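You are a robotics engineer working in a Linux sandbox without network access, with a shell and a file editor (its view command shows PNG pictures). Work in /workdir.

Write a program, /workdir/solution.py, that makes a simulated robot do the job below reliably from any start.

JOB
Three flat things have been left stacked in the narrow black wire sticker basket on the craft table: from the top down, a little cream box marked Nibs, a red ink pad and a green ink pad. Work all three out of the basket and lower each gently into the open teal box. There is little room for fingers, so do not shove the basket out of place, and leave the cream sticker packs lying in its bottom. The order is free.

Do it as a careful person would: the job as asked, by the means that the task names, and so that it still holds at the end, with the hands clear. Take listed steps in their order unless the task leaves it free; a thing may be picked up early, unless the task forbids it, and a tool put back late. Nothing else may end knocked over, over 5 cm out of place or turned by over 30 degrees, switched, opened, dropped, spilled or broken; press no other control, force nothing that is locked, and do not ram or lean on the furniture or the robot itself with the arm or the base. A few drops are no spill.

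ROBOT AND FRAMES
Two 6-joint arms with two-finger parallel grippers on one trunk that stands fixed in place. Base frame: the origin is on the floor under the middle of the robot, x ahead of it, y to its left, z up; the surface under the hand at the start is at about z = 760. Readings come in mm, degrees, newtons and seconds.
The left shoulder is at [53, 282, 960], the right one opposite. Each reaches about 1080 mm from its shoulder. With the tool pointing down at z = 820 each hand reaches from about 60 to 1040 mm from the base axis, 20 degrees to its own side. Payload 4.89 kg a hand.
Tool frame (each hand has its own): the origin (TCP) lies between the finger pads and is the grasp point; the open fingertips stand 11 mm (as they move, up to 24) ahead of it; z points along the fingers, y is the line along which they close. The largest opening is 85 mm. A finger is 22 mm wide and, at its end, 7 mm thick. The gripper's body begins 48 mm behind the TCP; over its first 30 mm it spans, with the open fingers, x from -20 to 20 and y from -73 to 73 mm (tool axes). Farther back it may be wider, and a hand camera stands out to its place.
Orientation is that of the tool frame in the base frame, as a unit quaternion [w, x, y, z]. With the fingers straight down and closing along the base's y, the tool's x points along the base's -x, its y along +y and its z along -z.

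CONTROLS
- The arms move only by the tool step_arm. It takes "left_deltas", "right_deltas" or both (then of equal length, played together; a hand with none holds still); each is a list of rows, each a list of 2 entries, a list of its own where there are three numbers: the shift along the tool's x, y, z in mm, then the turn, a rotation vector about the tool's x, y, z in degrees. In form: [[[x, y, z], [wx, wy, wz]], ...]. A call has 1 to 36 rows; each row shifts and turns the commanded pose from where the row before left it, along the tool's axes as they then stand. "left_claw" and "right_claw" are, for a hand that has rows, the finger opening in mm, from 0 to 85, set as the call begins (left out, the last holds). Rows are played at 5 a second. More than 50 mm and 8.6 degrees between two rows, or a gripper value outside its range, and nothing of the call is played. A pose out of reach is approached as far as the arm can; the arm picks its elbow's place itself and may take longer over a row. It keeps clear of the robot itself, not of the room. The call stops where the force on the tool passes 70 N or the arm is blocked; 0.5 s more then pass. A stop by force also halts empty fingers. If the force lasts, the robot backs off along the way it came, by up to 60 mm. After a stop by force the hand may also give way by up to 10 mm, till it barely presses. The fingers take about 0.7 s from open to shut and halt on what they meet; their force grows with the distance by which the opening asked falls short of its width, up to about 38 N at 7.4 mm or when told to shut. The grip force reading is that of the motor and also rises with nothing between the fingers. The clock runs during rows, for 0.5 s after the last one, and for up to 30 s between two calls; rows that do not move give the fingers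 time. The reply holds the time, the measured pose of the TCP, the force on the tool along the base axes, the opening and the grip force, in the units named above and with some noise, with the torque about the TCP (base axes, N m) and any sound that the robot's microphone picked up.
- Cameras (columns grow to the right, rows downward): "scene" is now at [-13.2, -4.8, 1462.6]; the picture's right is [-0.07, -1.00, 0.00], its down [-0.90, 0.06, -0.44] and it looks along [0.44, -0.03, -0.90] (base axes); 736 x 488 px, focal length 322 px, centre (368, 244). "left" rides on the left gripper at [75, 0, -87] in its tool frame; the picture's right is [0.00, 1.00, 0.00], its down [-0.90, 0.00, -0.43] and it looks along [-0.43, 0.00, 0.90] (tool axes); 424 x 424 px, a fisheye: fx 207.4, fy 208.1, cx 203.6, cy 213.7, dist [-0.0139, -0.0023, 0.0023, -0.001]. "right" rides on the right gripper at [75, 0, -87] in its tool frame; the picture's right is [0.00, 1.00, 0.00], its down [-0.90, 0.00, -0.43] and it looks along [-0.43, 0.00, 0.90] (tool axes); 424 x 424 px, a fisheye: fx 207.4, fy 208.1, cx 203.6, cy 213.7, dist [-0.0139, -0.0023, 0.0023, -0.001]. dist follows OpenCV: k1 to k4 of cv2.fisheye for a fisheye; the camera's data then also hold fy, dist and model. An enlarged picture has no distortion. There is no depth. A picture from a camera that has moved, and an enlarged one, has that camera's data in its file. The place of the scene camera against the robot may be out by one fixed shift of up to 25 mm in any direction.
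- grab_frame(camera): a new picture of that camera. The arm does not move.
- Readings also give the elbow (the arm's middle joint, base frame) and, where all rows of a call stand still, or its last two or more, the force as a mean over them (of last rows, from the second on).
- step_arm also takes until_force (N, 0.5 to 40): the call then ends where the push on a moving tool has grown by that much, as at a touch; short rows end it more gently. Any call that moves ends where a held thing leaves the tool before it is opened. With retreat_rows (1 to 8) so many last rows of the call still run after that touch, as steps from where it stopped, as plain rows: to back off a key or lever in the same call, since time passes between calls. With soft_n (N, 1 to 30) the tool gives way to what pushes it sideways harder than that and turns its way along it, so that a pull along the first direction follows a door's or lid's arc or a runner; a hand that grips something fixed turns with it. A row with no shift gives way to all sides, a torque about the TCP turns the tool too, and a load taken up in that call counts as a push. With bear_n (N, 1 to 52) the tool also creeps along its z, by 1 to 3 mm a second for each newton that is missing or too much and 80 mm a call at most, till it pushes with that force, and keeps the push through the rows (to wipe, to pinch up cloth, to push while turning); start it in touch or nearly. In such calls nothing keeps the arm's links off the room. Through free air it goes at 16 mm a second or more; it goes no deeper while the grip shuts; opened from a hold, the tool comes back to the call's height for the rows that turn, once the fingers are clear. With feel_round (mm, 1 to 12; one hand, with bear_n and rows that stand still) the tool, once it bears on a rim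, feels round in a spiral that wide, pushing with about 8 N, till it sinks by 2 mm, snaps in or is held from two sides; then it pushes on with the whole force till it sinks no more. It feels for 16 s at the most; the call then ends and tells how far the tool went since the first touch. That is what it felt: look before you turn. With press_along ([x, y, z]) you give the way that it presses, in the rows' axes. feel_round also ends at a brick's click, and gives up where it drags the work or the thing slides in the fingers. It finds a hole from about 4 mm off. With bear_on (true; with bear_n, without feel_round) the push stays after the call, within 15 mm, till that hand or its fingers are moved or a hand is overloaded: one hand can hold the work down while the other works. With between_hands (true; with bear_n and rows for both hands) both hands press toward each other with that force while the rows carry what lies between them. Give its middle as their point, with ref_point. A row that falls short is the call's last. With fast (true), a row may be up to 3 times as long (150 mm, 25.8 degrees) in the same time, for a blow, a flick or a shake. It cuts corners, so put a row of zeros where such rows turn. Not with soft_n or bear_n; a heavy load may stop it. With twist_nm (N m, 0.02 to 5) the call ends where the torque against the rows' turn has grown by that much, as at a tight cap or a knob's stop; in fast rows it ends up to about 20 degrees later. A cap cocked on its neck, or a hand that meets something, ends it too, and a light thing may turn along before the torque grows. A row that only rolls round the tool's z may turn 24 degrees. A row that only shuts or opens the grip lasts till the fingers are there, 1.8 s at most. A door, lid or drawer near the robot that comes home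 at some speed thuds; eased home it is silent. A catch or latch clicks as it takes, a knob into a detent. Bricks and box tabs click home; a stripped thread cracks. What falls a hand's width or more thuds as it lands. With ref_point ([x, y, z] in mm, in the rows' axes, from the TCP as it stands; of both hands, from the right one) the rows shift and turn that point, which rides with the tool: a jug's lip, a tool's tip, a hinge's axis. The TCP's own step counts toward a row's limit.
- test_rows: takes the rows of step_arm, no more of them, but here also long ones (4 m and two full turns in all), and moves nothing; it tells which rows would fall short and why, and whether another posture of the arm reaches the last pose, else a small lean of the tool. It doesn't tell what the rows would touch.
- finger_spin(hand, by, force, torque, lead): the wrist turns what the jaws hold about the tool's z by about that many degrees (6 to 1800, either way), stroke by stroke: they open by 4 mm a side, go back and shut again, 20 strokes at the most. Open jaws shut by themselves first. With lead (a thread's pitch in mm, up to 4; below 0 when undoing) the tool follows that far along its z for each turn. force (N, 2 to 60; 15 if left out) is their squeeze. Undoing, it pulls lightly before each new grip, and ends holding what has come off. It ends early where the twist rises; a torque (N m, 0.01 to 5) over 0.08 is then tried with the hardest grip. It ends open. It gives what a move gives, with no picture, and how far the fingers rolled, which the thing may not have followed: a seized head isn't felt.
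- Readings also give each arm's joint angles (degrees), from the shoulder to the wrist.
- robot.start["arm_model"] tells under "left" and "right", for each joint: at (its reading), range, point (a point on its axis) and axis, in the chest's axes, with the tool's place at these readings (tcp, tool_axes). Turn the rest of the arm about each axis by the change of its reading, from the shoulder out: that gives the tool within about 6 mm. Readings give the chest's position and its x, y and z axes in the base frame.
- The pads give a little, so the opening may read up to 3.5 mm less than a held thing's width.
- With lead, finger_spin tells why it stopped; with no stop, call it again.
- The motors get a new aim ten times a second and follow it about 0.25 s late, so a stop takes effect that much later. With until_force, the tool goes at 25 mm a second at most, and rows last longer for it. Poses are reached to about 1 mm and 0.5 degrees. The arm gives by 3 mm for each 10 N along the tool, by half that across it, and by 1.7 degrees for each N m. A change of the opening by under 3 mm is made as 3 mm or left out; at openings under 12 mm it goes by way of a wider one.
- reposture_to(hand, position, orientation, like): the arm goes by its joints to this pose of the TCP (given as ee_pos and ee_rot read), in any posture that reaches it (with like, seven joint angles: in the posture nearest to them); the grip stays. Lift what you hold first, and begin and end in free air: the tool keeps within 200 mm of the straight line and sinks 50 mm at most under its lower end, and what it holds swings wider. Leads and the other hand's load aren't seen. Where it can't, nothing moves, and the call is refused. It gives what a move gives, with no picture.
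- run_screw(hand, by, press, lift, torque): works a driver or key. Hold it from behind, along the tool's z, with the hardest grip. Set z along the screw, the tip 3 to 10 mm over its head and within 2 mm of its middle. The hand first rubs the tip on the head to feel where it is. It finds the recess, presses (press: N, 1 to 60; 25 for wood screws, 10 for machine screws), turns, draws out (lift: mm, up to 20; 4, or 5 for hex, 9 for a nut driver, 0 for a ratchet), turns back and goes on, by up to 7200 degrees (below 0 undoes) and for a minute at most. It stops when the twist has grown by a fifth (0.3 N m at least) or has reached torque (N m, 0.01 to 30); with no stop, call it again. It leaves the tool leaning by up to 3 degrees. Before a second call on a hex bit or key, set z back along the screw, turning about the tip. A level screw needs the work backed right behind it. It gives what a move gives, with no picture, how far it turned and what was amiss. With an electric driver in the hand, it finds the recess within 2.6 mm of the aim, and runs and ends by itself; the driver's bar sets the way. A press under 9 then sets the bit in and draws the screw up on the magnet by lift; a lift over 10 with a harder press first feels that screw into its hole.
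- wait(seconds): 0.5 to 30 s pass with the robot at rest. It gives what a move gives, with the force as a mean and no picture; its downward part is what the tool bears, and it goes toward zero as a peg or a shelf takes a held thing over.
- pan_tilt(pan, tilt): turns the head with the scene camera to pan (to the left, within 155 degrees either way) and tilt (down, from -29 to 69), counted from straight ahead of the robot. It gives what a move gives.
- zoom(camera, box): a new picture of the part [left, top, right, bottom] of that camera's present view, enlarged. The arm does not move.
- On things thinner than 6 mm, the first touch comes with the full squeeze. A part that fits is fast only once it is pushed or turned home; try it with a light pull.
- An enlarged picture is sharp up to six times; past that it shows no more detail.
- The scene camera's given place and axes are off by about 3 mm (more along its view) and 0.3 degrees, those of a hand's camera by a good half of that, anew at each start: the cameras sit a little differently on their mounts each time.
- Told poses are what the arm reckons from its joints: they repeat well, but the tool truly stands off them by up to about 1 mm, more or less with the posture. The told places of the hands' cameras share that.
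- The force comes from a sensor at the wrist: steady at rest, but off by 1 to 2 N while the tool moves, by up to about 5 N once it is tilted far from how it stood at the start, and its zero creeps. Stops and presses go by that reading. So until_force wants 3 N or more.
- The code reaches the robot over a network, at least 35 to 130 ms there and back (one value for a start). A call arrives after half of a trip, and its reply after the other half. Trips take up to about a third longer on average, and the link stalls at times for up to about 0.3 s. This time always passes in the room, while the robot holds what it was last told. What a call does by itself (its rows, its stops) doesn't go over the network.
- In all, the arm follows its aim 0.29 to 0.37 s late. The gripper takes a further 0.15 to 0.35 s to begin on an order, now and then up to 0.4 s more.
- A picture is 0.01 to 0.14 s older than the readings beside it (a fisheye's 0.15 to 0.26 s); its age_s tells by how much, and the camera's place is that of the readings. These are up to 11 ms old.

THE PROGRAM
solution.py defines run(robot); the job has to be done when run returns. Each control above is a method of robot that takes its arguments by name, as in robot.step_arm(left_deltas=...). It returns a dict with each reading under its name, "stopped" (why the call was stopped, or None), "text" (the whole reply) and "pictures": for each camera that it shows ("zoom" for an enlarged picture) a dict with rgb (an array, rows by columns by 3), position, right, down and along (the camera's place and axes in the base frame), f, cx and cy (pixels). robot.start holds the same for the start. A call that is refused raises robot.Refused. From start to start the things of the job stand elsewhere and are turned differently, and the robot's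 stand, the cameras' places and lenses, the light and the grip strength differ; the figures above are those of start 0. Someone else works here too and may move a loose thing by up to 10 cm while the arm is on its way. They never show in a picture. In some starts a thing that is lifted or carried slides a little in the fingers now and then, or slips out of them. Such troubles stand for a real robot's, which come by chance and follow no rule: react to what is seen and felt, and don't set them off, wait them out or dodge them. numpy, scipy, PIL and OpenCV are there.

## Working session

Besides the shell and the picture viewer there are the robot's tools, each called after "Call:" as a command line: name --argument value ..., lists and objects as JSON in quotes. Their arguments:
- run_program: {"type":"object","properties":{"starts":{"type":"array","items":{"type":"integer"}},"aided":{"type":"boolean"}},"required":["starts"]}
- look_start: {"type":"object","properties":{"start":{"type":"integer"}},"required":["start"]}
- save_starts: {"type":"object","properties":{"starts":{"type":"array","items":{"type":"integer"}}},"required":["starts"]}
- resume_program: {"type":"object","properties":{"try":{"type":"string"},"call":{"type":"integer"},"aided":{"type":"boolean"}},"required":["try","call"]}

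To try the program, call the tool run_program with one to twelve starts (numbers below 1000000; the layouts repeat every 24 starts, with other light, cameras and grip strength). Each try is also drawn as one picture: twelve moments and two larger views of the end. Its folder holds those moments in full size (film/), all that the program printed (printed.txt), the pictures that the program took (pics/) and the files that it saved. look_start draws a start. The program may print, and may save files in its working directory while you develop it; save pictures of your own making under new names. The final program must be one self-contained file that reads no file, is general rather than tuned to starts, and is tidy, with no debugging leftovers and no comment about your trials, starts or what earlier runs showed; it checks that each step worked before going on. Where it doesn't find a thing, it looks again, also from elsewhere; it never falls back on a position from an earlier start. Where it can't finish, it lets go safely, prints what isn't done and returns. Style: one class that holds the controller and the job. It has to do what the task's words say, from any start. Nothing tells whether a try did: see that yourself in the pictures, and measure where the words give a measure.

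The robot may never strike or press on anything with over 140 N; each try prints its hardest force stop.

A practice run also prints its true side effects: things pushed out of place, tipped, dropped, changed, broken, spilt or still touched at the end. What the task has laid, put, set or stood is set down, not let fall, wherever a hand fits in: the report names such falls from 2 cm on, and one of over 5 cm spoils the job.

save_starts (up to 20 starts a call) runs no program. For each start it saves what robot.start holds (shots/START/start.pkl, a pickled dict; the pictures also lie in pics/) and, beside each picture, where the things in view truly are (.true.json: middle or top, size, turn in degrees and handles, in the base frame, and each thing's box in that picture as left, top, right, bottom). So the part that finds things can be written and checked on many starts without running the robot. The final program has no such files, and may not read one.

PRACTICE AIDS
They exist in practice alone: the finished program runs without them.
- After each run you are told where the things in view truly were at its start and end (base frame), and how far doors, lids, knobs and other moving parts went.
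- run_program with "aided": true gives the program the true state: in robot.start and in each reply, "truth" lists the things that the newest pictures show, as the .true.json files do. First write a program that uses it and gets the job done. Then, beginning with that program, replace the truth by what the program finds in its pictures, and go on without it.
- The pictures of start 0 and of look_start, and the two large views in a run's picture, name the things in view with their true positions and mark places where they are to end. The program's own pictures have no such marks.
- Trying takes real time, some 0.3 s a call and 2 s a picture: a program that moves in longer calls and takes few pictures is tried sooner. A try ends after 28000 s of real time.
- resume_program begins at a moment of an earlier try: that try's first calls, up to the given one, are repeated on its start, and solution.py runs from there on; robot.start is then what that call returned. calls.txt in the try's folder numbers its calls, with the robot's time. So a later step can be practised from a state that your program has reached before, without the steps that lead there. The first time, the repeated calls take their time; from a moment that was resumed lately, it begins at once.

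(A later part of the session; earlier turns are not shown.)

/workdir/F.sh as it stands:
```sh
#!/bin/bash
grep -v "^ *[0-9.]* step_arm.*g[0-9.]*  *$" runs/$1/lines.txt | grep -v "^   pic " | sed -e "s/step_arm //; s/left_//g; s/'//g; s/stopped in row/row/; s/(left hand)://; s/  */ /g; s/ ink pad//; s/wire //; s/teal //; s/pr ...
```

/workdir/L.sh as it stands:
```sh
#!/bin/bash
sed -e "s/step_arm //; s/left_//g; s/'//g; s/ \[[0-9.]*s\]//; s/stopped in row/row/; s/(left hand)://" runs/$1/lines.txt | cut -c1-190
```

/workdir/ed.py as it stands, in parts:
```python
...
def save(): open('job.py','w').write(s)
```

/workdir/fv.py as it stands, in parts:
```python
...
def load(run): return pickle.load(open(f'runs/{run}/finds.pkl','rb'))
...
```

```bash
cd /workdir && ./F.sh 019_start10 | tail -70 | head -60; head -30 runs/019_start10/printed.txt
```

```text
 find_holder box = B[414.2 -74.1 800. ] y20.0 t0 up[0. 0. 1.] T[402, -86, 800] y21 t0 [0.10s]
 find_holder box = B[401.8 -86.5 800. ] y20.9 t0 up[0. 0. 1.] T[402, -86, 800] y21 t0 [0.07s]
 find_holder basket = B[338.4 136.5 794. ] y-0.2 t0 up[0. 0. 1.] T[325, 125, 795] y90 t0 [0.27s]
 find_holder basket = B[324.9 125.1 794. ] y-0.1 t0 up[0. 0. 1.] T[325, 125, 795] y90 t0 [0.16s]
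 find_holder basket = B[325.1 124.7 792.8] y-0.0 t0 up[0. 0. 1.] T[325, 125, 795] y90 t0 [0.35s]
 find_holder basket = B[326.4 122.7 793. ] y0.0 t0 up[0. 0. 1.] T[325, 125, 795] y90 t0 [0.35s]
 find_thing Nibs box = (B[320.3 129.2 827.4] y-0.5 t0 up[-0. -0. 1.] PRINT) s0.92 T[320, 130, 830] y90 t0 [0.49s]
 find_holder basket = B[325.3 123.8 792.9] y-0.1 t0 up[0. 0. 1.] T[325, 125, 795] y90 t0 [0.12s]
 32.2 {deltas: 9, until_force: 3} -> [320.6, 128.3, 861.8] F[0.5, 0.1, 1.5] o20.1 g0.2 row 7 the force 
 touch Nibs box = 837.41 [0.01s]
 plan_grip Nibs box = G[320.3 129.2 837.7] y-1 z[0. 0. 1.] w70.0 o80.0 [0.01s]
 fit PRINT = (0.91 B[319.7 128.8 829.4] y-0.9 t0 up[-0. -0. 1.]) [0.02s]
 41.6 {deltas: 3, claw: 0.0} -> [320.0, 129.4, 837.5] F[-0.1, 0.2, 0.2] o70.1 g30.5 rel[ 0. 0.6 -7.5] tilt0
 pick Nibs box = None [0.04s]
 plan_rest Nibs box = G[402.1 -86.1 780.7] y-75 z[0. 0. 1.] w70.0 o79.0 [0.03s]
 49.1 {deltas: 12} -> [385.7, -45.0, 933.1] F[-0.3, 0.1, -0.5] o0.0 g25.0 injected 
 find_thing Nibs box = (B[372.6 -60.1 790.9] y27.7 t90 up[-1. -0.05 0.01] Nibs box) s0.81 T[372, -59, 789] y19 t90 [1.97s]
 find_holder box = B[402.7 -87.2 800.9] y20.5 t0 up[0. 0. 1.] T[402, -86, 800] y21 t0 [0.07s]
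 find_holder basket = B[325.2 125.9 794.9] y-0.2 t0 up[0. 0. 1.] T[325, 125, 795] y90 t0 [0.11s]
 plan_grip Nibs box = G[372.2 -60.4 809.2] y19 z[ 0. -0.01 1. ] w16.0 o26.0 [0.03s]
 fit Nibs box = (0.59 B[375. -59. 790.9] y27.0 t90 up[-1. -0.05 0.01]) [0.05s]
 66.6 {deltas: 3, claw: 0.0} -> [372.9, -60.3, 808.8] F[-0.1, 0.3, 0.1] o16.1 g31.1 rel[ -0.9 0.3 -19.8] tilt91
 pick Nibs box = None [0.07s]
 plan_rest Nibs box = G[395.7 -88.8 802.5] y105 z[-0.39 -0.11 0.91] w16.0 o25.0 [0.11s]
 72.9 {deltas: 18} -> [373.8, -60.3, 973.1] F[-0.1, 0.1, -0.5] o0.0 g24.8 injected 
 find_thing Nibs box = (B[372. -61.4 793. ] y-58.4 t90 up[-1. -0. -0.01] Nibs box) s0.73 T[372, -60, 789] y18 t90 [2.00s]
 find_holder box = B[401.9 -87.2 800.9] y20.0 t0 up[0. 0. 1.] T[402, -86, 800] y21 t0 [0.07s]
 find_holder basket = B[325.9 126.1 794.9] y-0.0 t0 up[0. 0. 1.] T[325, 125, 795] y90 t0 [0.11s]
 plan_grip Nibs box = G[372. -61.2 811.3] y19 z[-0. 0.01 1. ] w16.0 o26.0 [0.03s]
 fit Nibs box = (0.59 B[373.9 -61.1 793. ] y-58.9 t90 up[-1. -0. -0.01]) [0.05s]
 88.7 {deltas: 3, claw: 0.0} -> [372.2, -61.1, 810.6] F[0.1, 0.0, 0.0] o16.1 g31.3 rel[ 0.8 0.1 -21.6] tilt90
 pick Nibs box = None [0.07s]
 plan_rest Nibs box = G[395.2 -89.2 807.1] y-75 z[-0.39 -0.11 0.91] w16.0 o25.0 [0.10s]
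 96.3 {deltas: 19} -> [359.6, -70.1, 956.5] F[-0.2, 0.8, -1.8] o0.0 g24.8 injected 
 find_thing Nibs box = (B[404.8 -45. 775. ] y-108.9 t16 up[ 0.27 -0.02 0.96] Nibs box) s0.69 T[404, -44, 772] y-19 t0 [2.10s]
 find_thing Nibs box = (B[404.6 -45.1 770.6] y-108.9 t0 up[0. 0. 1.] PRINT) s0.92 T[404, -44, 772] y-19 t0 [0.30s]
 find_holder box = B[403.2 -86.8 800.9] y20.5 t0 up[0. 0. 1.] T[401, -86, 800] y21 t0 [0.07s]
 find_holder basket = B[324.5 125.6 794.9] y-0.1 t0 up[0. 0. 1.] T[325, 125, 795] y90 t0 [0.11s]
 114.2 {deltas: 9, until_force: 3} -> [405.2, -45.7, 804.2] F[0.2, 0.4, 0.2] o20.5 g0.0 row 8 the force 
 touch Nibs box = 779.81 [0.01s]
 plan_grip Nibs box = G[398.8 -62. 782.4] y-109 z[-0.08 -0.24 0.97] w70.0 o77.0 [0.03s]
 fit PRINT = (0.94 B[405.8 -44.2 771.8] y-108.9 t0 up[0. 0. 1.]) [0.02s]
 127.1 {deltas: 3, claw: 0.0} -> [398.9, -62.2, 783.2] F[-1.0, 1.6, 4.8] o70.1 g30.6 rel[ 6.1 18.2 -11.2] tilt0
 pick Nibs box = None [0.04s]
 plan_rest Nibs box = G[398.6 -70.1 783.4] y105 z[-0.07 0.25 0.97] w70.0 o79.0 [0.07s]
 131.9 {deltas: 25} -> [397.9, -62.1, 874.6] F[-0.1, -0.1, -0.2] o70.1 g30.5 rel[ 15.1 -10.9 -11.6] tilt1
 find_holder box = B[403.1 -86.9 802. ] y21.0 t0 up[0. 0. 1.] T[403, -86, 800] y21 t0 [0.07s]
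 133.0 {deltas: 5} -> [397.6, -63.1, 873.1] F[-0.1, -0.2, -0.3] o70.1 g29.8 rel[ 15.4 -10.9 -11.1] tilt1
 137.8 {deltas: 27, until_force: 3.5} -> [398.5, -68.0, 783.4] F[0.4, -0.3, 0.4] o70.1 g30.8 row 20 the force rel[ 15.5 -11. -11.4] tilt1
Nibs box: it slipped from the fingers; looking again
Nibs box: it slipped from the fingers; looking again
Nibs box: it slipped from the fingers; looking again
Nibs box: the hand does not get to where it should go; looking again
Nibs box: the hand does not get to where it should go; looking again
Nibs box: the hand does not get to where it should go; looking again
Nibs box: the hand does not get to where it should go; looking again
red ink pad: the hand does not get to where it should go; looking again
red ink pad: the hand does not get to where it should go; looking again
red ink pad: the hand does not get to where it should go; looking again
red ink pad: the hand does not get to where it should go; looking again
red ink pad: the hand does not get to where it should go; looking again
red ink pad: the hand does not get to where it should go; looking again
red ink pad: the hand does not get to where it should go; looking again
red ink pad: the hand does not get to where it should go; looking again
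green ink pad: the hand does not get to where it should go; looking again
green ink pad: the hand does not get to where it should go; looking again
green ink pad: the hand does not get to where it should go; looking again
green ink pad: the hand does not get to where it should go; looking again
green ink pad: the hand does not get to where it should go; looking again
green ink pad: the hand does not get to where it should go; looking again
green ink pad: the hand does not get to where it should go; looking again
green ink pad: the hand does not get to where it should go; looking again
Nibs box: the hand does not get to where it should go; looking again
Nibs box: the hand does not get to where it should go; looking again
Nibs box: the hand does not get to where it should go; looking again
Nibs box: the hand does not get to where it should go; looking again
Nibs box: the hand does not get to where it should go; looking again
Nibs box: the hand does not get to where it should go; looking again
Nibs box: the hand does not get to where it should go; looking again
```

```bash
cd /workdir && ./L.sh 019_start10 | sed -n '/ 127.1 /,$p' | head -30; ls runs/019_start10; grep -n "" runs/019_start10/calls.txt | sed -n '75,100p' | cut -c1-300; sed -n 300,345p job.py
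```

```text
 127.1 {deltas: 3, claw: 0.0} -> [398.9, -62.2, 783.2] F[-1.0, 1.6, 4.8] o70.1 g30.6   rel[  6.1  18.2 -11.2] tilt0
   pick Nibs box = None 
   plan_rest Nibs box = G[398.6 -70.1 783.4] y105 z[-0.07  0.25  0.97] w70.0 o79.0 
 131.9 {deltas: 25} -> [397.9, -62.1, 874.6] F[-0.1, -0.1, -0.2] o70.1 g30.5   rel[ 15.1 -10.9 -11.6] tilt1
   pic 24
   find_holder teal box = B[403.1 -86.9 802. ] y21.0 t0 up[0. 0. 1.] T[403, -86, 800] y21 t0
 133.0 {deltas: 5} -> [397.6, -63.1, 873.1] F[-0.1, -0.2, -0.3] o70.1 g29.8   rel[ 15.4 -10.9 -11.1] tilt1
 137.8 {deltas: 27, until_force: 3.5} -> [398.5, -68.0, 783.4] F[0.4, -0.3, 0.4] o70.1 g30.8 row 20  the force  rel[ 15.5 -11.  -11.4] tilt1
 139.5 {deltas: 3, claw: 79.0} -> [398.5, -68.0, 783.4] F[0.0, -0.5, 0.0] o78.7 g0.1  
 141.0 {deltas: 4} -> [398.8, -67.1, 930.5] F[0.1, -0.6, -0.4] o78.7 g0.0  
 142.6 {deltas: 19, claw: 85.0} -> [398.4, -68.2, 930.1] F[-0.3, -0.2, -0.5] o84.9 g0.1  
 143.5 {deltas: 19, claw: 85.0} -> [398.3, -68.9, 930.1] F[0.3, -0.1, -0.1] o84.9 g0.1  
 144.4 {deltas: 19, claw: 85.0} -> [396.9, -69.8, 930.1] F[0.0, -0.1, -0.3] o84.9 g0.0  
 145.3 {deltas: 19, claw: 85.0} -> [397.0, -69.7, 930.1] F[0.0, -0.3, -0.5] o84.9 g0.0  
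 146.2 {deltas: 19, claw: 85.0} -> [396.4, -70.4, 930.2] F[0.4, 0.2, -0.2] o84.9 g0.1  
 147.2 {deltas: 19, claw: 85.0} -> [396.3, -71.6, 930.1] F[0.4, -0.2, -0.1] o84.9 g0.0  
 148.1 {deltas: 19, claw: 85.0} -> [396.0, -72.6, 930.2] F[0.0, -0.1, 0.1] o84.9 g0.0  
 149.1 {deltas: 18, claw: 85.0} -> [394.9, -73.1, 930.1] F[0.3, 0.0, 0.0] o84.9 g0.1  
 150.1 {deltas: 18, claw: 85.0} -> [393.9, -73.1, 930.1] F[0.2, -0.2, -0.5] o84.9 g0.1  
 151.0 {deltas: 18, claw: 85.0} -> [393.9, -73.0, 930.0] F[0.1, -0.3, -0.5] o84.9 g0.1  
 151.9 {deltas: 18, claw: 85.0} -> [392.6, -73.8, 930.0] F[0.1, -0.2, -0.3] o84.9 g0.1  
 152.8 {deltas: 18, claw: 85.0} -> [392.4, -74.8, 930.3] F[0.4, -0.2, -0.4] o84.9 g0.1  
 153.8 {deltas: 18, claw: 85.0} -> [392.0, -75.8, 930.2] F[0.6, -0.3, -0.5] o84.9 g0.1  
 154.7 {deltas: 18, claw: 85.0} -> [390.6, -76.3, 930.1] F[0.4, 0.0, -0.8] o84.9 g0.1  
 155.6 {deltas: 18, claw: 85.0} -> [390.6, -76.3, 930.1] F[0.3, -0.1, -0.5] o84.9 g0.0  
 156.6 {deltas: 18, claw: 85.0} -> [390.6, -77.7, 930.3] F[0.3, 0.3, -0.4] o84.9 g0.1  
 157.5 {deltas: 18, claw: 85.0} -> [389.3, -78.2, 930.2] F[0.3, -0.1, -0.2] o84.9 g0.0  
 158.4 {deltas: 18, claw: 85.0} -> [389.0, -79.0, 930.4] F[0.4, 0.2, -0.3] o84.9 g0.1  
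 159.3 {deltas: 18, claw: 85.0} -> [388.6, -80.1, 930.2] F[-0.1, -0.1, -0.6] o84.9 g0.0  
 160.3 {deltas: 18, claw: 85.0} -> [387.5, -79.9, 930.6] F[0.1, -0.4, -0.4] o84.9 g0.0  
calls.txt
film
film.png
finds.pkl
lines.txt
pics
pics.pkl
printed.txt
solution.py
75:75 115.4 s step_arm
76:76 117.5 s step_arm
77:77 119.6 s step_arm
78:78 119.8 s grab_frame
79:79 124.8 s step_arm
80:80 127.1 s step_arm
81:81 131.9 s step_arm
82:82 132.0 s grab_frame
83:83 133.0 s step_arm
84:84 137.8 s step_arm
85:85 139.5 s step_arm
86:86 141.0 s step_arm
87:87 142.6 s step_arm
88:88 143.5 s step_arm
89:89 144.4 s step_arm
90:90 145.3 s step_arm
91:91 146.2 s step_arm
92:92 147.2 s step_arm
93:93 148.1 s step_arm
94:94 149.1 s step_arm
95:95 150.1 s step_arm
96:96 151.0 s step_arm
97:97 151.9 s step_arm
98:98 152.8 s step_arm
99:99 153.8 s step_arm
100:100 154.7 s step_arm

        def score(pose):
            total = 0
            for pic, image, points, weights in views:
                found = self.sample(pic, image, points @ pose.axes.T + pose.centre)[0]
                norm = np.linalg.norm(found - found.mean()) * np.linalg.norm(weights) + 1e-6 if name == PRINT else 1
                total += found @ weights / norm
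            return total / len(views)
        return score

    def fit(self, pics, name, block, free="xyzw", scales=None):
        """Fit a pose to pictures, coarse to fine; x, y, z are shifts and u, v, w turns. Returns score and pose."""
        def moved(start, values):
            change = np.zeros(6)
            change[["xyzuvw".index(c) for c in free]] = values
            return Block(start.centre + change[:3], self.spin(change[3:]) @ start.axes, start.size)

        for pixels in scales or ((2.5, 1.5) if name in (PRINT, BASKET) else (5, 3, 1.5)):
            score = self.scorer(pics, name, block, pixels)
            simplex = np.vstack([np.zeros(len(free)), pixels * np.eye(len(free))])
            best = minimize(lambda values: -score(moved(block, values)), simplex[0], method="Nelder-Mead",
                            options={"initial_simplex": simplex, "xatol": 0.1 * pixels, "fatol": 1e-3})
            block = moved(block, best.x)
        return score(block), block

    def level_guesses(self, pic, name, around, reach, tops):
        """The likeliest level poses of a thing near a spot, with its top at one of the given heights."""
        size = np.array(SIZE[name], float)
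        cell, gap, yaws = {PRINT: (2, 4, range(0, 360, 10)), BOX: (4, 8, range(0, 90, 6)),
                           BASKET: (2.5, 2.5, range(0, 180, 3))}.get(name, (2.5, 5, range(0, 180, 9)))
        margin = int((np.hypot(*size[:2]) / 2 + 2 * gap) / cell) + 2
        span = int(reach / cell) + margin
        grid = (np.moveaxis(np.indices((2 * span + 1,) * 2), 0, -1) - span) * cell + np.asarray(around)[:2]
        points, weights = self.probe(name, Block(np.zeros(3), np.eye(3), size), 1e6 * UP, gap)
        uppermost = points[:, 2] > points[:, 2].max() - 1
        points, weights = points[uppermost], weights[uppermost]
        blur = gap / (4 if name == PRINT else 2) / self.pixel_size(pic, self.at(around, np.mean(tops)))
        image = self.evidence(pic, name, blur)
        plans = [self.sample(pic, image, np.dstack([grid, np.full(grid.shape[:2], top)])) for top in tops]
        peaks = []
        for yaw in yaws:
            stencil, area = np.zeros((2, 2 * margin + 1, 2 * margin + 1), np.float32)
            cells = tuple(np.rint((points @ self.turn(yaw).T)[:, :2] / cell).astype(int).T + margin)
            np.add.at(stencil, cells, weights)
            np.add.at(area, cells, 1 / len(weights))
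            for top, plan in zip(tops, plans):
```

```bash
cd /workdir && ./F.sh 019_start8 | sed -n '10,200p' | grep -v "find_holder basket" | cut -c1-150 | head -90
```

```text
 touch Nibs box = 837.31 [0.01s]
 plan_grip Nibs box = G[318.3 129.3 837.6] y-0 z[0. 0. 1.] w70.0 o80.0 [0.01s]
 fit PRINT = (0.89 B[316.3 129.6 829.3] y-1.0 t0 up[-0. -0. 1.]) [0.02s]
 40.5 {deltas: 3, claw: 0.0} -> [318.4, 129.0, 837.3] F[-0.1, -0.1, 1.5] o69.9 g39.5 rel[ 1.6 0. -7.3] tilt0
 pick Nibs box = None [0.04s]
 plan_rest Nibs box = G[ 434. -235.6 781.7] y-75 z[-0. 0. 1.] w70.0 o79.0 [0.06s]
 48.8 {deltas: 15} -> [388.3, -90.9, 934.7] F[0.2, -0.8, 0.5] o0.0 g31.8 injected 
 find_thing Nibs box = (B[360.3 -17.2 767.2] y71.6 t0 up[-0. 0. 1.] Nibs box) s0.78 T[320, 129, 830] y90 t0? [0.93s]
 find_thing Nibs box = (B[360.9 -16.9 763.9] y71.6 t0 up[ 0. -0. 1.] Nibs box) s0.72 T[320, 129, 830] y90 t0? [0.76s]
 65.2 {deltas: 9, until_force: 3} -> [360.4, -16.5, 800.1] F[0.1, -0.3, 1.7] o19.6 g0.1 row 6 the force 
 touch Nibs box = 775.71 [0.01s]
 plan_grip Nibs box = G[360.9 -16.9 776. ] y72 z[-0. 0. 1.] w70.0 o80.0 [0.01s]
 fit Nibs box = (0.78 B[361.3 -17.4 767.7] y71.8 t0 up[ 0. -0. 1.]) [0.05s]
 78.5 {deltas: 3, claw: 0.0} -> [361.0, -16.8, 776.6] F[0.0, -0.4, 0.1] o69.9 g39.3 rel[ 0. 0.8 -8.6] tilt180
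 pick Nibs box = None [0.07s]
 plan_rest Nibs box = G[ 434.4 -235.4 782.2] y105 z[-0. 0. 1.] w70.0 o79.0 [0.06s]
 85.9 {deltas: 13} -> [416.4, -183.3, 934.3] F[0.1, 0.2, 0.5] o0.0 g31.6 injected 
 find_thing Nibs box = (B[ 411.4 -173.2 772.2] y104.0 t0 up[-0. -0. 1.] Nibs box) s0.82 T[414, -172, 772] y14 t180 [0.88s]
 find_holder box = B[ 370.8 -190. 801.9] y60.7 t0 up[0. 0. 1.] T[373, -189, 800] y-119 t0 [0.07s]
 98.4 {deltas: 9, until_force: 3} -> [411.9, -173.6, 804.2] F[-0.2, 0.4, 0.7] o20.5 g0.1 row 8 the force 
 touch Nibs box = 779.81 [0.01s]
 plan_grip Nibs box = G[ 391. -178.3 784.9] y14 z[-0. 0. 1.] w50.0 o57.0 [0.02s]
 fit Nibs box = (0.82 B[ 412.2 -173.1 771.8] y104.3 t0 up[-0. -0. 1.]) [0.05s]
 109.8 {deltas: 3, claw: 0.0} -> [390.7, -178.2, 785.9] F[-0.1, 0.0, 1.0] o49.9 g39.3 rel[ 23.3 6.2 -13.9] tilt180
 pick Nibs box = None [0.06s]
 plan_rest Nibs box = G[ 365.5 -169.3 787.8] y-75 z[0. 0. 1.] w50.0 o59.0 [0.03s]
 116.5 {deltas: 11} -> [389.6, -178.3, 940.0] F[-0.1, 0.4, -0.2] o0.0 g29.1 injected 
 find_thing Nibs box = (B[ 402.5 -179.5 772.6] y95.3 t0 up[-0. -0. 1.] Nibs box) s0.82 T[404, -178, 772] y5 t180 [0.97s]
 find_holder box = B[ 371.7 -190.1 801.9] y61.0 t0 up[0. 0. 1.] T[373, -189, 800] y-119 t0 [0.07s]
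 126.8 {deltas: 9, until_force: 3} -> [402.0, -180.1, 804.1] F[0.3, 0.0, 1.3] o20.0 g0.0 row 8 the force 
 touch Nibs box = 779.71 [0.01s]
 plan_grip Nibs box = G[ 381.6 -181.4 784.8] y5 z[-0. 0. 1.] w50.0 o60.0 [0.02s]
 fit Nibs box = (0.8 B[ 402.9 -179.3 771.7] y95.0 t0 up[-0. -0. 1.]) [0.05s]
 137.7 {deltas: 3, claw: 0.0} -> [382.1, -181.2, 785.3] F[-0.2, 1.1, 3.4] o49.9 g39.5 rel[ 22.9 2.2 -13.3] tilt180
 pick Nibs box = None [0.07s]
 plan_rest Nibs box = G[ 366.8 -170.2 785.5] y-75 z[0. 0. 1.] w50.0 o59.0 [0.03s]
 140.6 {deltas: 11} -> [367.5, -170.2, 878.3] F[0.5, 0.3, 0.7] o49.9 g39.6 rel[ 5.5 -21.8 -13.3] tilt180
 find_holder box = B[ 371.4 -191.2 801.9] y61.0 t0 up[0. 0. 1.] T[373, -191, 800] y-119 t0 [0.07s]
 142.1 {deltas: 3} -> [367.9, -169.6, 804.2] F[0.4, 0.1, 0.4] o49.9 g39.3 rel[ 6.1 -21.4 -13.2] tilt180
 143.9 {deltas: 14, until_force: 3.5} -> [367.6, -170.0, 785.2] F[-0.4, -0.3, 1.6] o49.9 g39.7 row 6 the force rel[ 5.4 -21. -13.2] tilt180
 find_thing Nibs box = (B[ 371.4 -193. 773.4] y15.2 t0 up[-0. 0. 1.] Nibs box) s0.81 T[373, -191, 772] y-75 t180 [0.92s]
 find_holder box = B[ 371.4 -192.4 801.9] y61.0 t0 up[0. 0. 1.] T[374, -191, 800] y-119 t0 [0.07s]
 find_thing red = (B[317.8 129.7 810.3] y0.0 t0 up[ 0. -0. 1.] red ink pad) s0.78 T[320, 130, 814] y180 t0 [0.33s]
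 163.8 {deltas: 9, until_force: 3} -> [317.8, 129.2, 845.5] F[0.0, -0.3, 1.9] o20.0 g0.2 row 7 the force 
 touch red = 821.11 [0.01s]
 plan_grip red = G[317.8 129.7 820.7] y0 z[-0. 0. 1.] w72.0 o82.0 [0.00s]
 fit red = (0.8 B[317.9 129.2 813.6] y0.1 t0 up[ 0. -0. 1.]) [0.03s]
 174.0 {deltas: 3, claw: 0.0} -> [318.0, 130.1, 820.9] F[0.4, -0.2, 0.4] o72.0 g39.1 rel[ 2. -0.1 -6.9] tilt0
 pick red = None [0.04s]
 plan_rest red = G[ 371.9 -192.5 795.9] y-75 z[0. 0. 1.] w72.0 o81.0 [0.03s]
 177.7 {deltas: 15} -> [372.3, -192.4, 875.0] F[-0.5, 0.1, -1.1] o72.0 g39.2 rel[ 0.7 -1.6 -6. ] tilt1
 find_holder box = B[ 372.1 -193.6 801.9] y60.9 t0 up[0. 0. 1.] T[374, -191, 800] y-119 t0 [0.07s]
 179.0 {deltas: 2} -> [372.7, -192.1, 816.7] F[0.0, -0.3, -0.5] o72.0 g39.6 rel[ 0.3 -1.9 -6.7] tilt1
 181.0 {deltas: 14, until_force: 3.5} -> [373.3, -192.5, 794.1] F[-0.3, 0.9, 3.2] o72.0 g39.4 row 7 the force rel[ 0.7 -1.5 -6.1] tilt0
 find_thing red = (B[ 371.4 -195.8 784.7] y105.6 t0 up[ 0. -0. 1.] red ink pad) s0.85 T[374, -194, 787] y105 t0 [0.31s]
 find_holder box = B[ 371.5 -193. 801.9] y61.3 t0 up[0. 0. 1.] T[374, -191, 800] y-119 t0 [0.07s]
 find_thing green = (B[318.5 129.9 792.8] y0.1 t0 up[-0. -0. 1.] green ink pad) s0.84 T[320, 130, 799] y-180 t0 [0.28s]
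 200.5 {deltas: 9, until_force: 3} -> [319.9, 130.3, 831.0] F[0.1, -0.3, 0.7] o19.6 g0.2 row 6 the force 
 touch green = 806.61 [0.01s]
 plan_grip green = G[318.5 129.9 807.4] y0 z[-0. 0. 1.] w72.0 o82.0 [0.00s]
 fit green = (0.66 B[319. 129.7 799.1] y0.2 t0 up[-0. -0. 1.]) [0.03s]
 210.5 {deltas: 3, claw: 0.0} -> [318.7, 130.0, 807.3] F[0.5, -0.1, 3.3] o72.0 g39.1 rel[ 1.3 0. -8.3] tilt0
 pick green = None [0.04s]
 plan_rest green = G[ 371.8 -193.4 807.7] y-75 z[-0. 0. 1.] w72.0 o81.0 [0.08s]
 214.5 {deltas: 16} -> [370.5, -193.4, 875.0] F[0.0, 0.6, -0.7] o72.0 g39.8 rel[ 0.5 -0.6 -8. ] tilt0
 find_holder box = B[ 372.6 -192.8 801.9] y61.0 t0 up[0. 0. 1.] T[374, -191, 800] y-119 t0 [0.07s]
 215.9 {deltas: 2} -> [370.5, -193.5, 829.0] F[-0.1, -0.4, -0.5] o72.0 g39.5 rel[ 0.5 -1.5 -8. ] tilt0
 217.8 {deltas: 14, until_force: 3.5} -> [370.7, -193.6, 810.6] F[0.6, -0.2, 1.7] o72.0 g39.9 row 6 the force rel[ 0.3 -1.4 -7.6] tilt0
 find_thing green = (B[ 368.3 -196. 799.9] y105.2 t0 up[ 0. -0. 1.] green ink pad) s0.81 T[371, -195, 802] y105 t0 [0.29s]
 find_holder box = B[ 370.4 -192.2 801.9] y62.0 t0 up[0. 0. 1.] T[374, -191, 800] y-119 t0 [0.07s]
```

```bash
cd /workdir && python - <<'E'
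import pickle
for r in ('019_start8','019_start5','019_start9'):
    P=pickle.load(open(f'runs/{r}/pics.pkl','rb'))
    last=None
    for i,p in enumerate(P):
        t=p['T'].get('open gift box')
        k=(tuple(t['centre']),t['yaw'])
        if k!=last: print(r,i,p['t'],k,'open gift box' in p['now'])
        last=k
E
./L.sh 019_start8 | sed -n '/ 40.5 /,/ 98.4 /p' | cut -c1-140; cat runs/019_start8/printed.txt
```

```text
019_start8 0 3.4 ((437.0, -229.0, 800.0), -119.0) True
019_start8 15 71.2 ((373.0, -189.0, 800.0), -119.0) True
019_start8 24 140.6 ((373.0, -191.0, 800.0), -119.0) True
019_start8 25 149.6 ((374.0, -191.0, 800.0), -119.0) True
019_start5 0 3.0 ((350.0, -90.0, 800.0), 30.0) True
019_start5 73 293.4 ((350.0, -91.0, 800.0), 30.0) True
019_start5 94 382.9 ((341.0, -92.0, 800.0), 29.0) True
019_start5 97 397.6 ((334.0, -94.0, 800.0), 29.0) True
019_start5 100 412.5 ((327.0, -93.0, 800.0), 29.0) True
019_start5 103 429.1 ((320.0, -94.0, 800.0), 29.0) True
019_start9 0 3.1 ((403.0, -189.0, 800.0), -138.0) True
019_start9 13 81.9 ((402.0, -189.0, 800.0), -138.0) True
019_start9 16 104.9 ((406.0, -193.0, 800.0), -138.0) True
019_start9 19 127.1 ((410.0, -198.0, 800.0), -138.0) True
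019_start9 22 149.4 ((415.0, -202.0, 800.0), -138.0) True
019_start9 25 171.9 ((420.0, -207.0, 800.0), -138.0) True
019_start9 28 194.3 ((424.0, -212.0, 800.0), -138.0) True
019_start9 31 216.6 ((429.0, -217.0, 800.0), -138.0) True
  40.5 {deltas: 3, claw: 0.0} -> [318.4, 129.0, 837.3] F[-0.1, -0.1, 1.5] o69.9 g39.5   rel[ 1.6  0.  -7.3] tilt0
   pick Nibs box = None 
   plan_rest Nibs box = G[ 434.  -235.6  781.7] y-75 z[-0.  0.  1.] w70.0 o79.0 
  48.8 {deltas: 15} -> [388.3, -90.9, 934.7] F[0.2, -0.8, 0.5] o0.0 g31.8 injected 
  51.5 {deltas: 10, claw: 85.0} -> [437.7, -90.9, 929.7] F[0.2, -0.4, 0.6] o85.1 g0.2  
   pic 9
  52.9 {deltas: 3, claw: 85.0} -> [387.1, -156.0, 929.7] F[0.4, 0.2, 0.8] o85.1 g0.0  
   pic 10
  54.5 {deltas: 4, claw: 85.0} -> [387.6, -25.8, 930.2] F[0.0, -0.5, 1.1] o85.1 g0.0  
   pic 11
   find_thing Nibs box = (B[360.3 -17.2 767.2] y71.6 t0 up[-0.  0.  1.] Nibs box) s0.78 T[320, 129, 830] y90 t0?
  56.4 {deltas: 1, claw: 85.0} -> [410.1, -17.5, 930.3] F[-0.2, -0.2, 1.4] o85.1 g0.0  
   pic 12
  57.8 {deltas: 3, claw: 85.0} -> [359.7, -82.4, 930.0] F[0.7, 0.0, 0.4] o85.1 g0.0  
   pic 13
  59.4 {deltas: 4, claw: 85.0} -> [359.6, 47.6, 930.3] F[0.2, -0.1, 0.3] o85.1 g0.1  
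   pic 14
   find_thing Nibs box = (B[360.9 -16.9 763.9] y71.6 t0 up[ 0. -0.  1.] Nibs box) s0.72 T[320, 129, 830] y90 t0?
   find_holder wire basket = B[323.3 126.2 795.9] y0.0 t0 up[0. 0. 1.] T[325, 125, 795] y90 t0?
  62.0 {deltas: 2, claw: 20.0} -> [360.3, -17.2, 930.5] F[0.2, -0.4, 0.5] o19.6 g0.0  
  63.3 {deltas: 3} -> [360.4, -16.3, 813.0] F[0.2, 0.5, 0.5] o19.6 g0.0  
  65.2 {deltas: 9, until_force: 3} -> [360.4, -16.5, 800.1] F[0.1, -0.3, 1.7] o19.6 g0.1 row 6  the force  
   touch Nibs box = 775.71 
   plan_grip Nibs box = G[360.9 -16.9 776. ] y72 z[-0.  0.  1.] w70.0 o80.0 
  66.5 {deltas: 3} -> [360.1, -16.2, 882.2] F[0.0, -0.6, 0.5] o19.6 g0.0  
  69.1 {deltas: 9} -> [360.6, -16.4, 881.9] F[0.1, -0.2, 0.5] o19.6 g0.2  
  71.2 {deltas: 3, claw: 80.0} -> [360.8, -16.5, 881.9] F[0.3, 0.2, 0.7] o80.7 g0.0  
   pic 15
   fit Nibs box = (0.78 B[361.3 -17.4 767.7] y71.8 t0 up[ 0. -0.  1.]) 
  76.6 {deltas: 22, until_force: 5} -> [361.1, -16.9, 776.0] F[0.2, -0.2, 0.2] o80.7 g0.0  
  78.5 {deltas: 3, claw: 0.0} -> [361.0, -16.8, 776.6] F[0.0, -0.4, 0.1] o69.9 g39.3   rel[ 0.   0.8 -8.6] tilt180
   pick Nibs box = None 
   plan_rest Nibs box = G[ 434.4 -235.4  782.2] y105 z[-0.  0.  1.] w70.0 o79.0 
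  85.9 {deltas: 13} -> [416.4, -183.3, 934.3] F[0.1, 0.2, 0.5] o0.0 g31.6 injected 
  89.4 {deltas: 14, claw: 85.0} -> [466.8, -183.5, 930.0] F[0.4, 0.0, 0.4] o85.1 g0.0  
   pic 16
  90.8 {deltas: 3, claw: 85.0} -> [416.4, -248.6, 929.9] F[0.2, 0.3, 0.4] o85.1 g0.0  
   pic 17
  92.3 {deltas: 4, claw: 85.0} -> [416.0, -117.8, 930.0] F[0.2, -1.0, 0.4] o85.1 g0.1  
   pic 18
   find_thing Nibs box = (B[ 411.4 -173.2  772.2] y104.0 t0 up[-0. -0.  1.] Nibs box) s0.82 T[414, -172, 772] y14 t180
   find_holder teal box = B[ 370.8 -190.   801.9] y60.7 t0 up[0. 0. 1.] T[373, -189, 800] y-119 t0
  94.9 {deltas: 4, claw: 20.0} -> [411.4, -173.0, 930.4] F[0.0, 0.0, 1.0] o20.0 g0.1  
  96.2 {deltas: 3} -> [411.8, -173.4, 821.1] F[0.6, 0.3, 1.3] o20.0 g0.0  
  98.4 {deltas: 9, until_force: 3} -> [411.9, -173.6, 804.2] F[-0.2, 0.4, 0.7] o20.5 g0.1 row 8  the force  
Nibs box: it slipped from the fingers; looking again
Nibs box: it slipped from the fingers; looking again
Nibs box: it slipped from the fingers; looking again
All three things lie in the teal box.
t 227.9 | t INJ@[386. -85.] | t INJ@[ 406. -149.] | t INJ@[ 390. -178.] | t | r | g
```

```bash
cd /workdir && python - <<'E'
import pickle,numpy as np
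from PIL import Image
P=pickle.load(open('runs/019_start8/pics.pkl','rb'))
for i in range(0,17):
    p=P[i]; print(i,p['t'],p['now'], p['T']['open gift box']['centre'])
ims=[P[i]['pic']['rgb'] for i in (8,9,10,12,13,15)]
Image.fromarray(np.vstack([np.hstack(ims[:3]),np.hstack(ims[3:])])).save('m.png')
E
ls runs/019_start8/film
```

```text
0 3.4 ['tin of nibs', 'open gift box', 'red ink pad', 'green ink pad', 'sage notebook', 'corner rounder lever', 'wire easel', 'box of push pins', 'thick notebook', 'corner rounder ram', 'eyelet setter lever', 'wire basket', 'sticker pack'] [437.0, -229.0, 800.0]
1 7.0 ['tin of nibs', 'open gift box', 'red ink pad', 'green ink pad', 'corner rounder lever', 'corner rounder ram', 'corner rounder die', 'thick notebook', 'corner rounder', 'eyelet setter lever', 'sage notebook', 'memo pad'] [437.0, -229.0, 800.0]
2 10.2 ['tin of nibs', 'open gift box', 'red ink pad', 'green ink pad', 'wire basket', 'sticker pack', 'sage notebook', 'corner rounder lever', 'box of push pins', 'corner rounder ram', 'thick notebook', 'wire easel', 'eyelet setter lever'] [437.0, -229.0, 800.0]
3 13.5 ['tin of nibs', 'open gift box', 'red ink pad', 'green ink pad', 'wire basket', 'sticker pack', 'box of push pins', 'sage notebook', 'wire easel', 'corner rounder lever', 'thick notebook', 'corner rounder ram', 'eyelet setter lever'] [437.0, -229.0, 800.0]
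4 19.1 ['tin of nibs', 'open gift box', 'red ink pad', 'green ink pad', 'wire basket', 'sticker pack', 'box of push pins', 'sage notebook', 'wire easel', 'thick notebook', 'corner rounder lever', 'corner rounder ram', 'eyelet setter lever'] [437.0, -229.0, 800.0]
5 23.0 ['tin of nibs', 'open gift box', 'red ink pad', 'green ink pad', 'wire basket', 'sticker pack', 'box of push pins', 'sage notebook', 'wire easel', 'thick notebook', 'corner rounder lever', 'corner rounder ram', 'eyelet setter lever'] [437.0, -229.0, 800.0]
6 24.5 ['tin of nibs', 'open gift box', 'red ink pad', 'green ink pad', 'wire basket', 'sticker pack', 'box of push pins', 'sage notebook', 'wire easel', 'thick notebook', 'corner rounder lever', 'corner rounder ram', 'eyelet setter lever'] [437.0, -229.0, 800.0]
7 26.1 ['tin of nibs', 'open gift box', 'red ink pad', 'green ink pad', 'wire basket', 'sticker pack', 'box of push pins', 'sage notebook', 'wire easel', 'corner rounder lever', 'thick notebook', 'corner rounder ram', 'eyelet setter lever'] [437.0, -229.0, 800.0]
8 35.5 ['tin of nibs', 'open gift box', 'red ink pad', 'green ink pad', 'wire basket', 'sticker pack', 'box of push pins', 'sage notebook', 'wire easel', 'thick notebook', 'corner rounder lever', 'corner rounder ram', 'eyelet setter lever'] [437.0, -229.0, 800.0]
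9 51.5 [] [437.0, -229.0, 800.0]
10 52.9 [] [437.0, -229.0, 800.0]
11 54.5 [] [437.0, -229.0, 800.0]
12 56.4 [] [437.0, -229.0, 800.0]
13 57.8 [] [437.0, -229.0, 800.0]
14 59.4 [] [437.0, -229.0, 800.0]
15 71.2 ['tin of nibs', 'open gift box', 'red ink pad', 'green ink pad', 'wire basket', 'sticker pack', 'box of push pins', 'sage notebook', 'thick notebook', 'wire easel', 'corner rounder lever', 'corner rounder ram', 'eyelet setter lever'] [373.0, -189.0, 800.0]
16 89.4 ['tin of nibs', 'open gift box', 'red ink pad', 'green ink pad', 'thick notebook', 'corner rounder ram', 'corner rounder die', 'corner rounder lever', 'corner rounder', 'sage notebook', 'wire easel', 'memo pad', 'wire basket', 'sticker pack'] [373.0, -189.0, 800.0]
00_0s.png
01_19s.png
02_36s.png
03_49s.png
04_69s.png
05_89s.png
06_108s.png
07_128s.png
08_153s.png
09_171s.png
10_202s.png
11_228s.png
```

View /workdir/m.png

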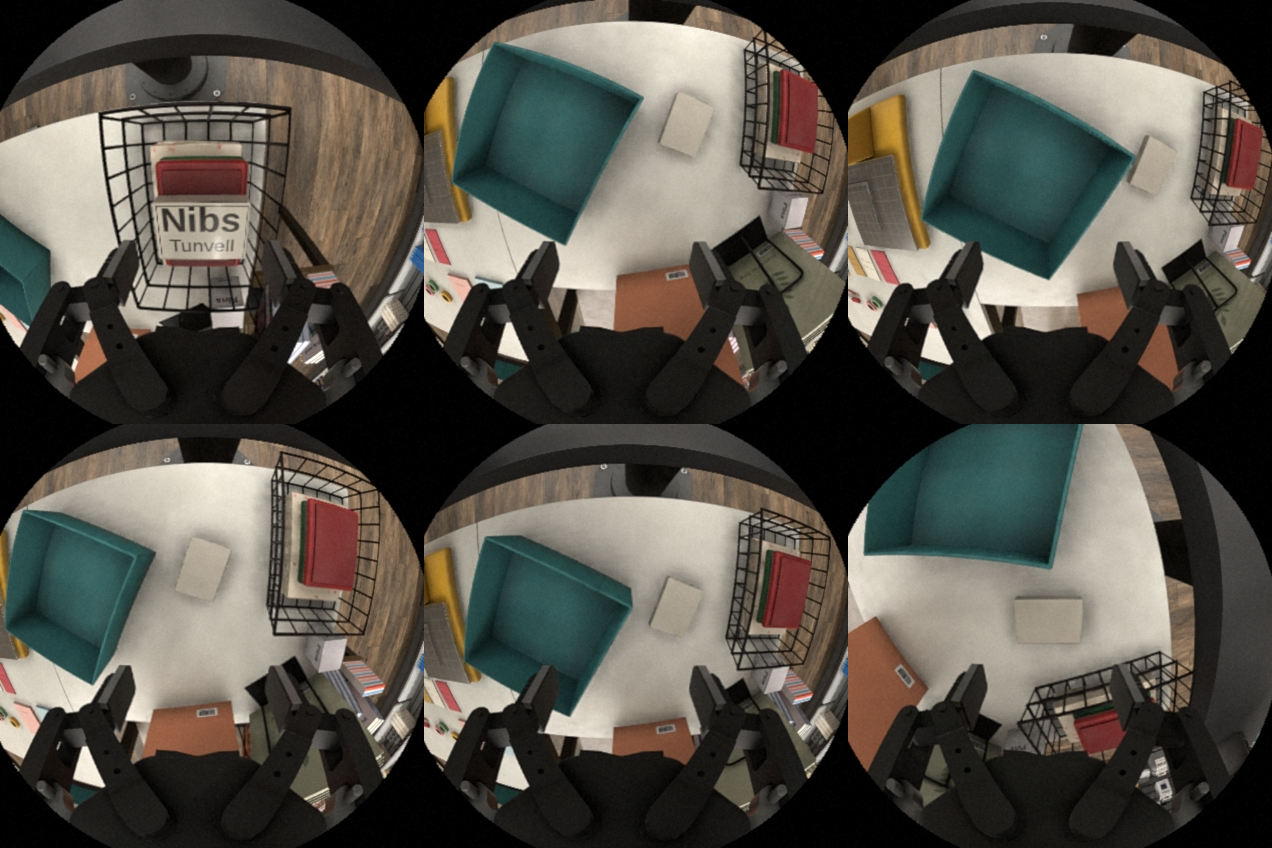

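```bash
cd /workdir && python - <<'E'
import pickle,glob,numpy as np
for f in sorted(glob.glob('runs/01[2-9]*/pics.pkl')):
    try: P=pickle.load(open(f,'rb'))
    except Exception as e: continue
    last=None
    for i,p in enumerate(P):
        if not isinstance(p,dict) or 'T' not in p: break
        t=p['T'].get('open gift box')
        if not t: continue
        k=np.array(t['centre'])
        if last is not None and np.linalg.norm(k-last)>15: print(f,i,p.get('t'),last,k,np.linalg.norm(k-last).round())
        last=k
E
ls runs/013_start8; cat runs/013_start8/printed.txt | tail -5
```

```text
runs/018_start6/pics.pkl 9 49.4 [ 452. -147.  800.] [ 401. -207.  800.] 79.0
runs/019_start8/pics.pkl 15 71.2 [ 437. -229.  800.] [ 373. -189.  800.] 75.0
calls.txt
film
film.png
lines.txt
pics
pics.pkl
printed.txt
solution.py
All three things lie in the teal box.
t 130.8 | t | r | g
```

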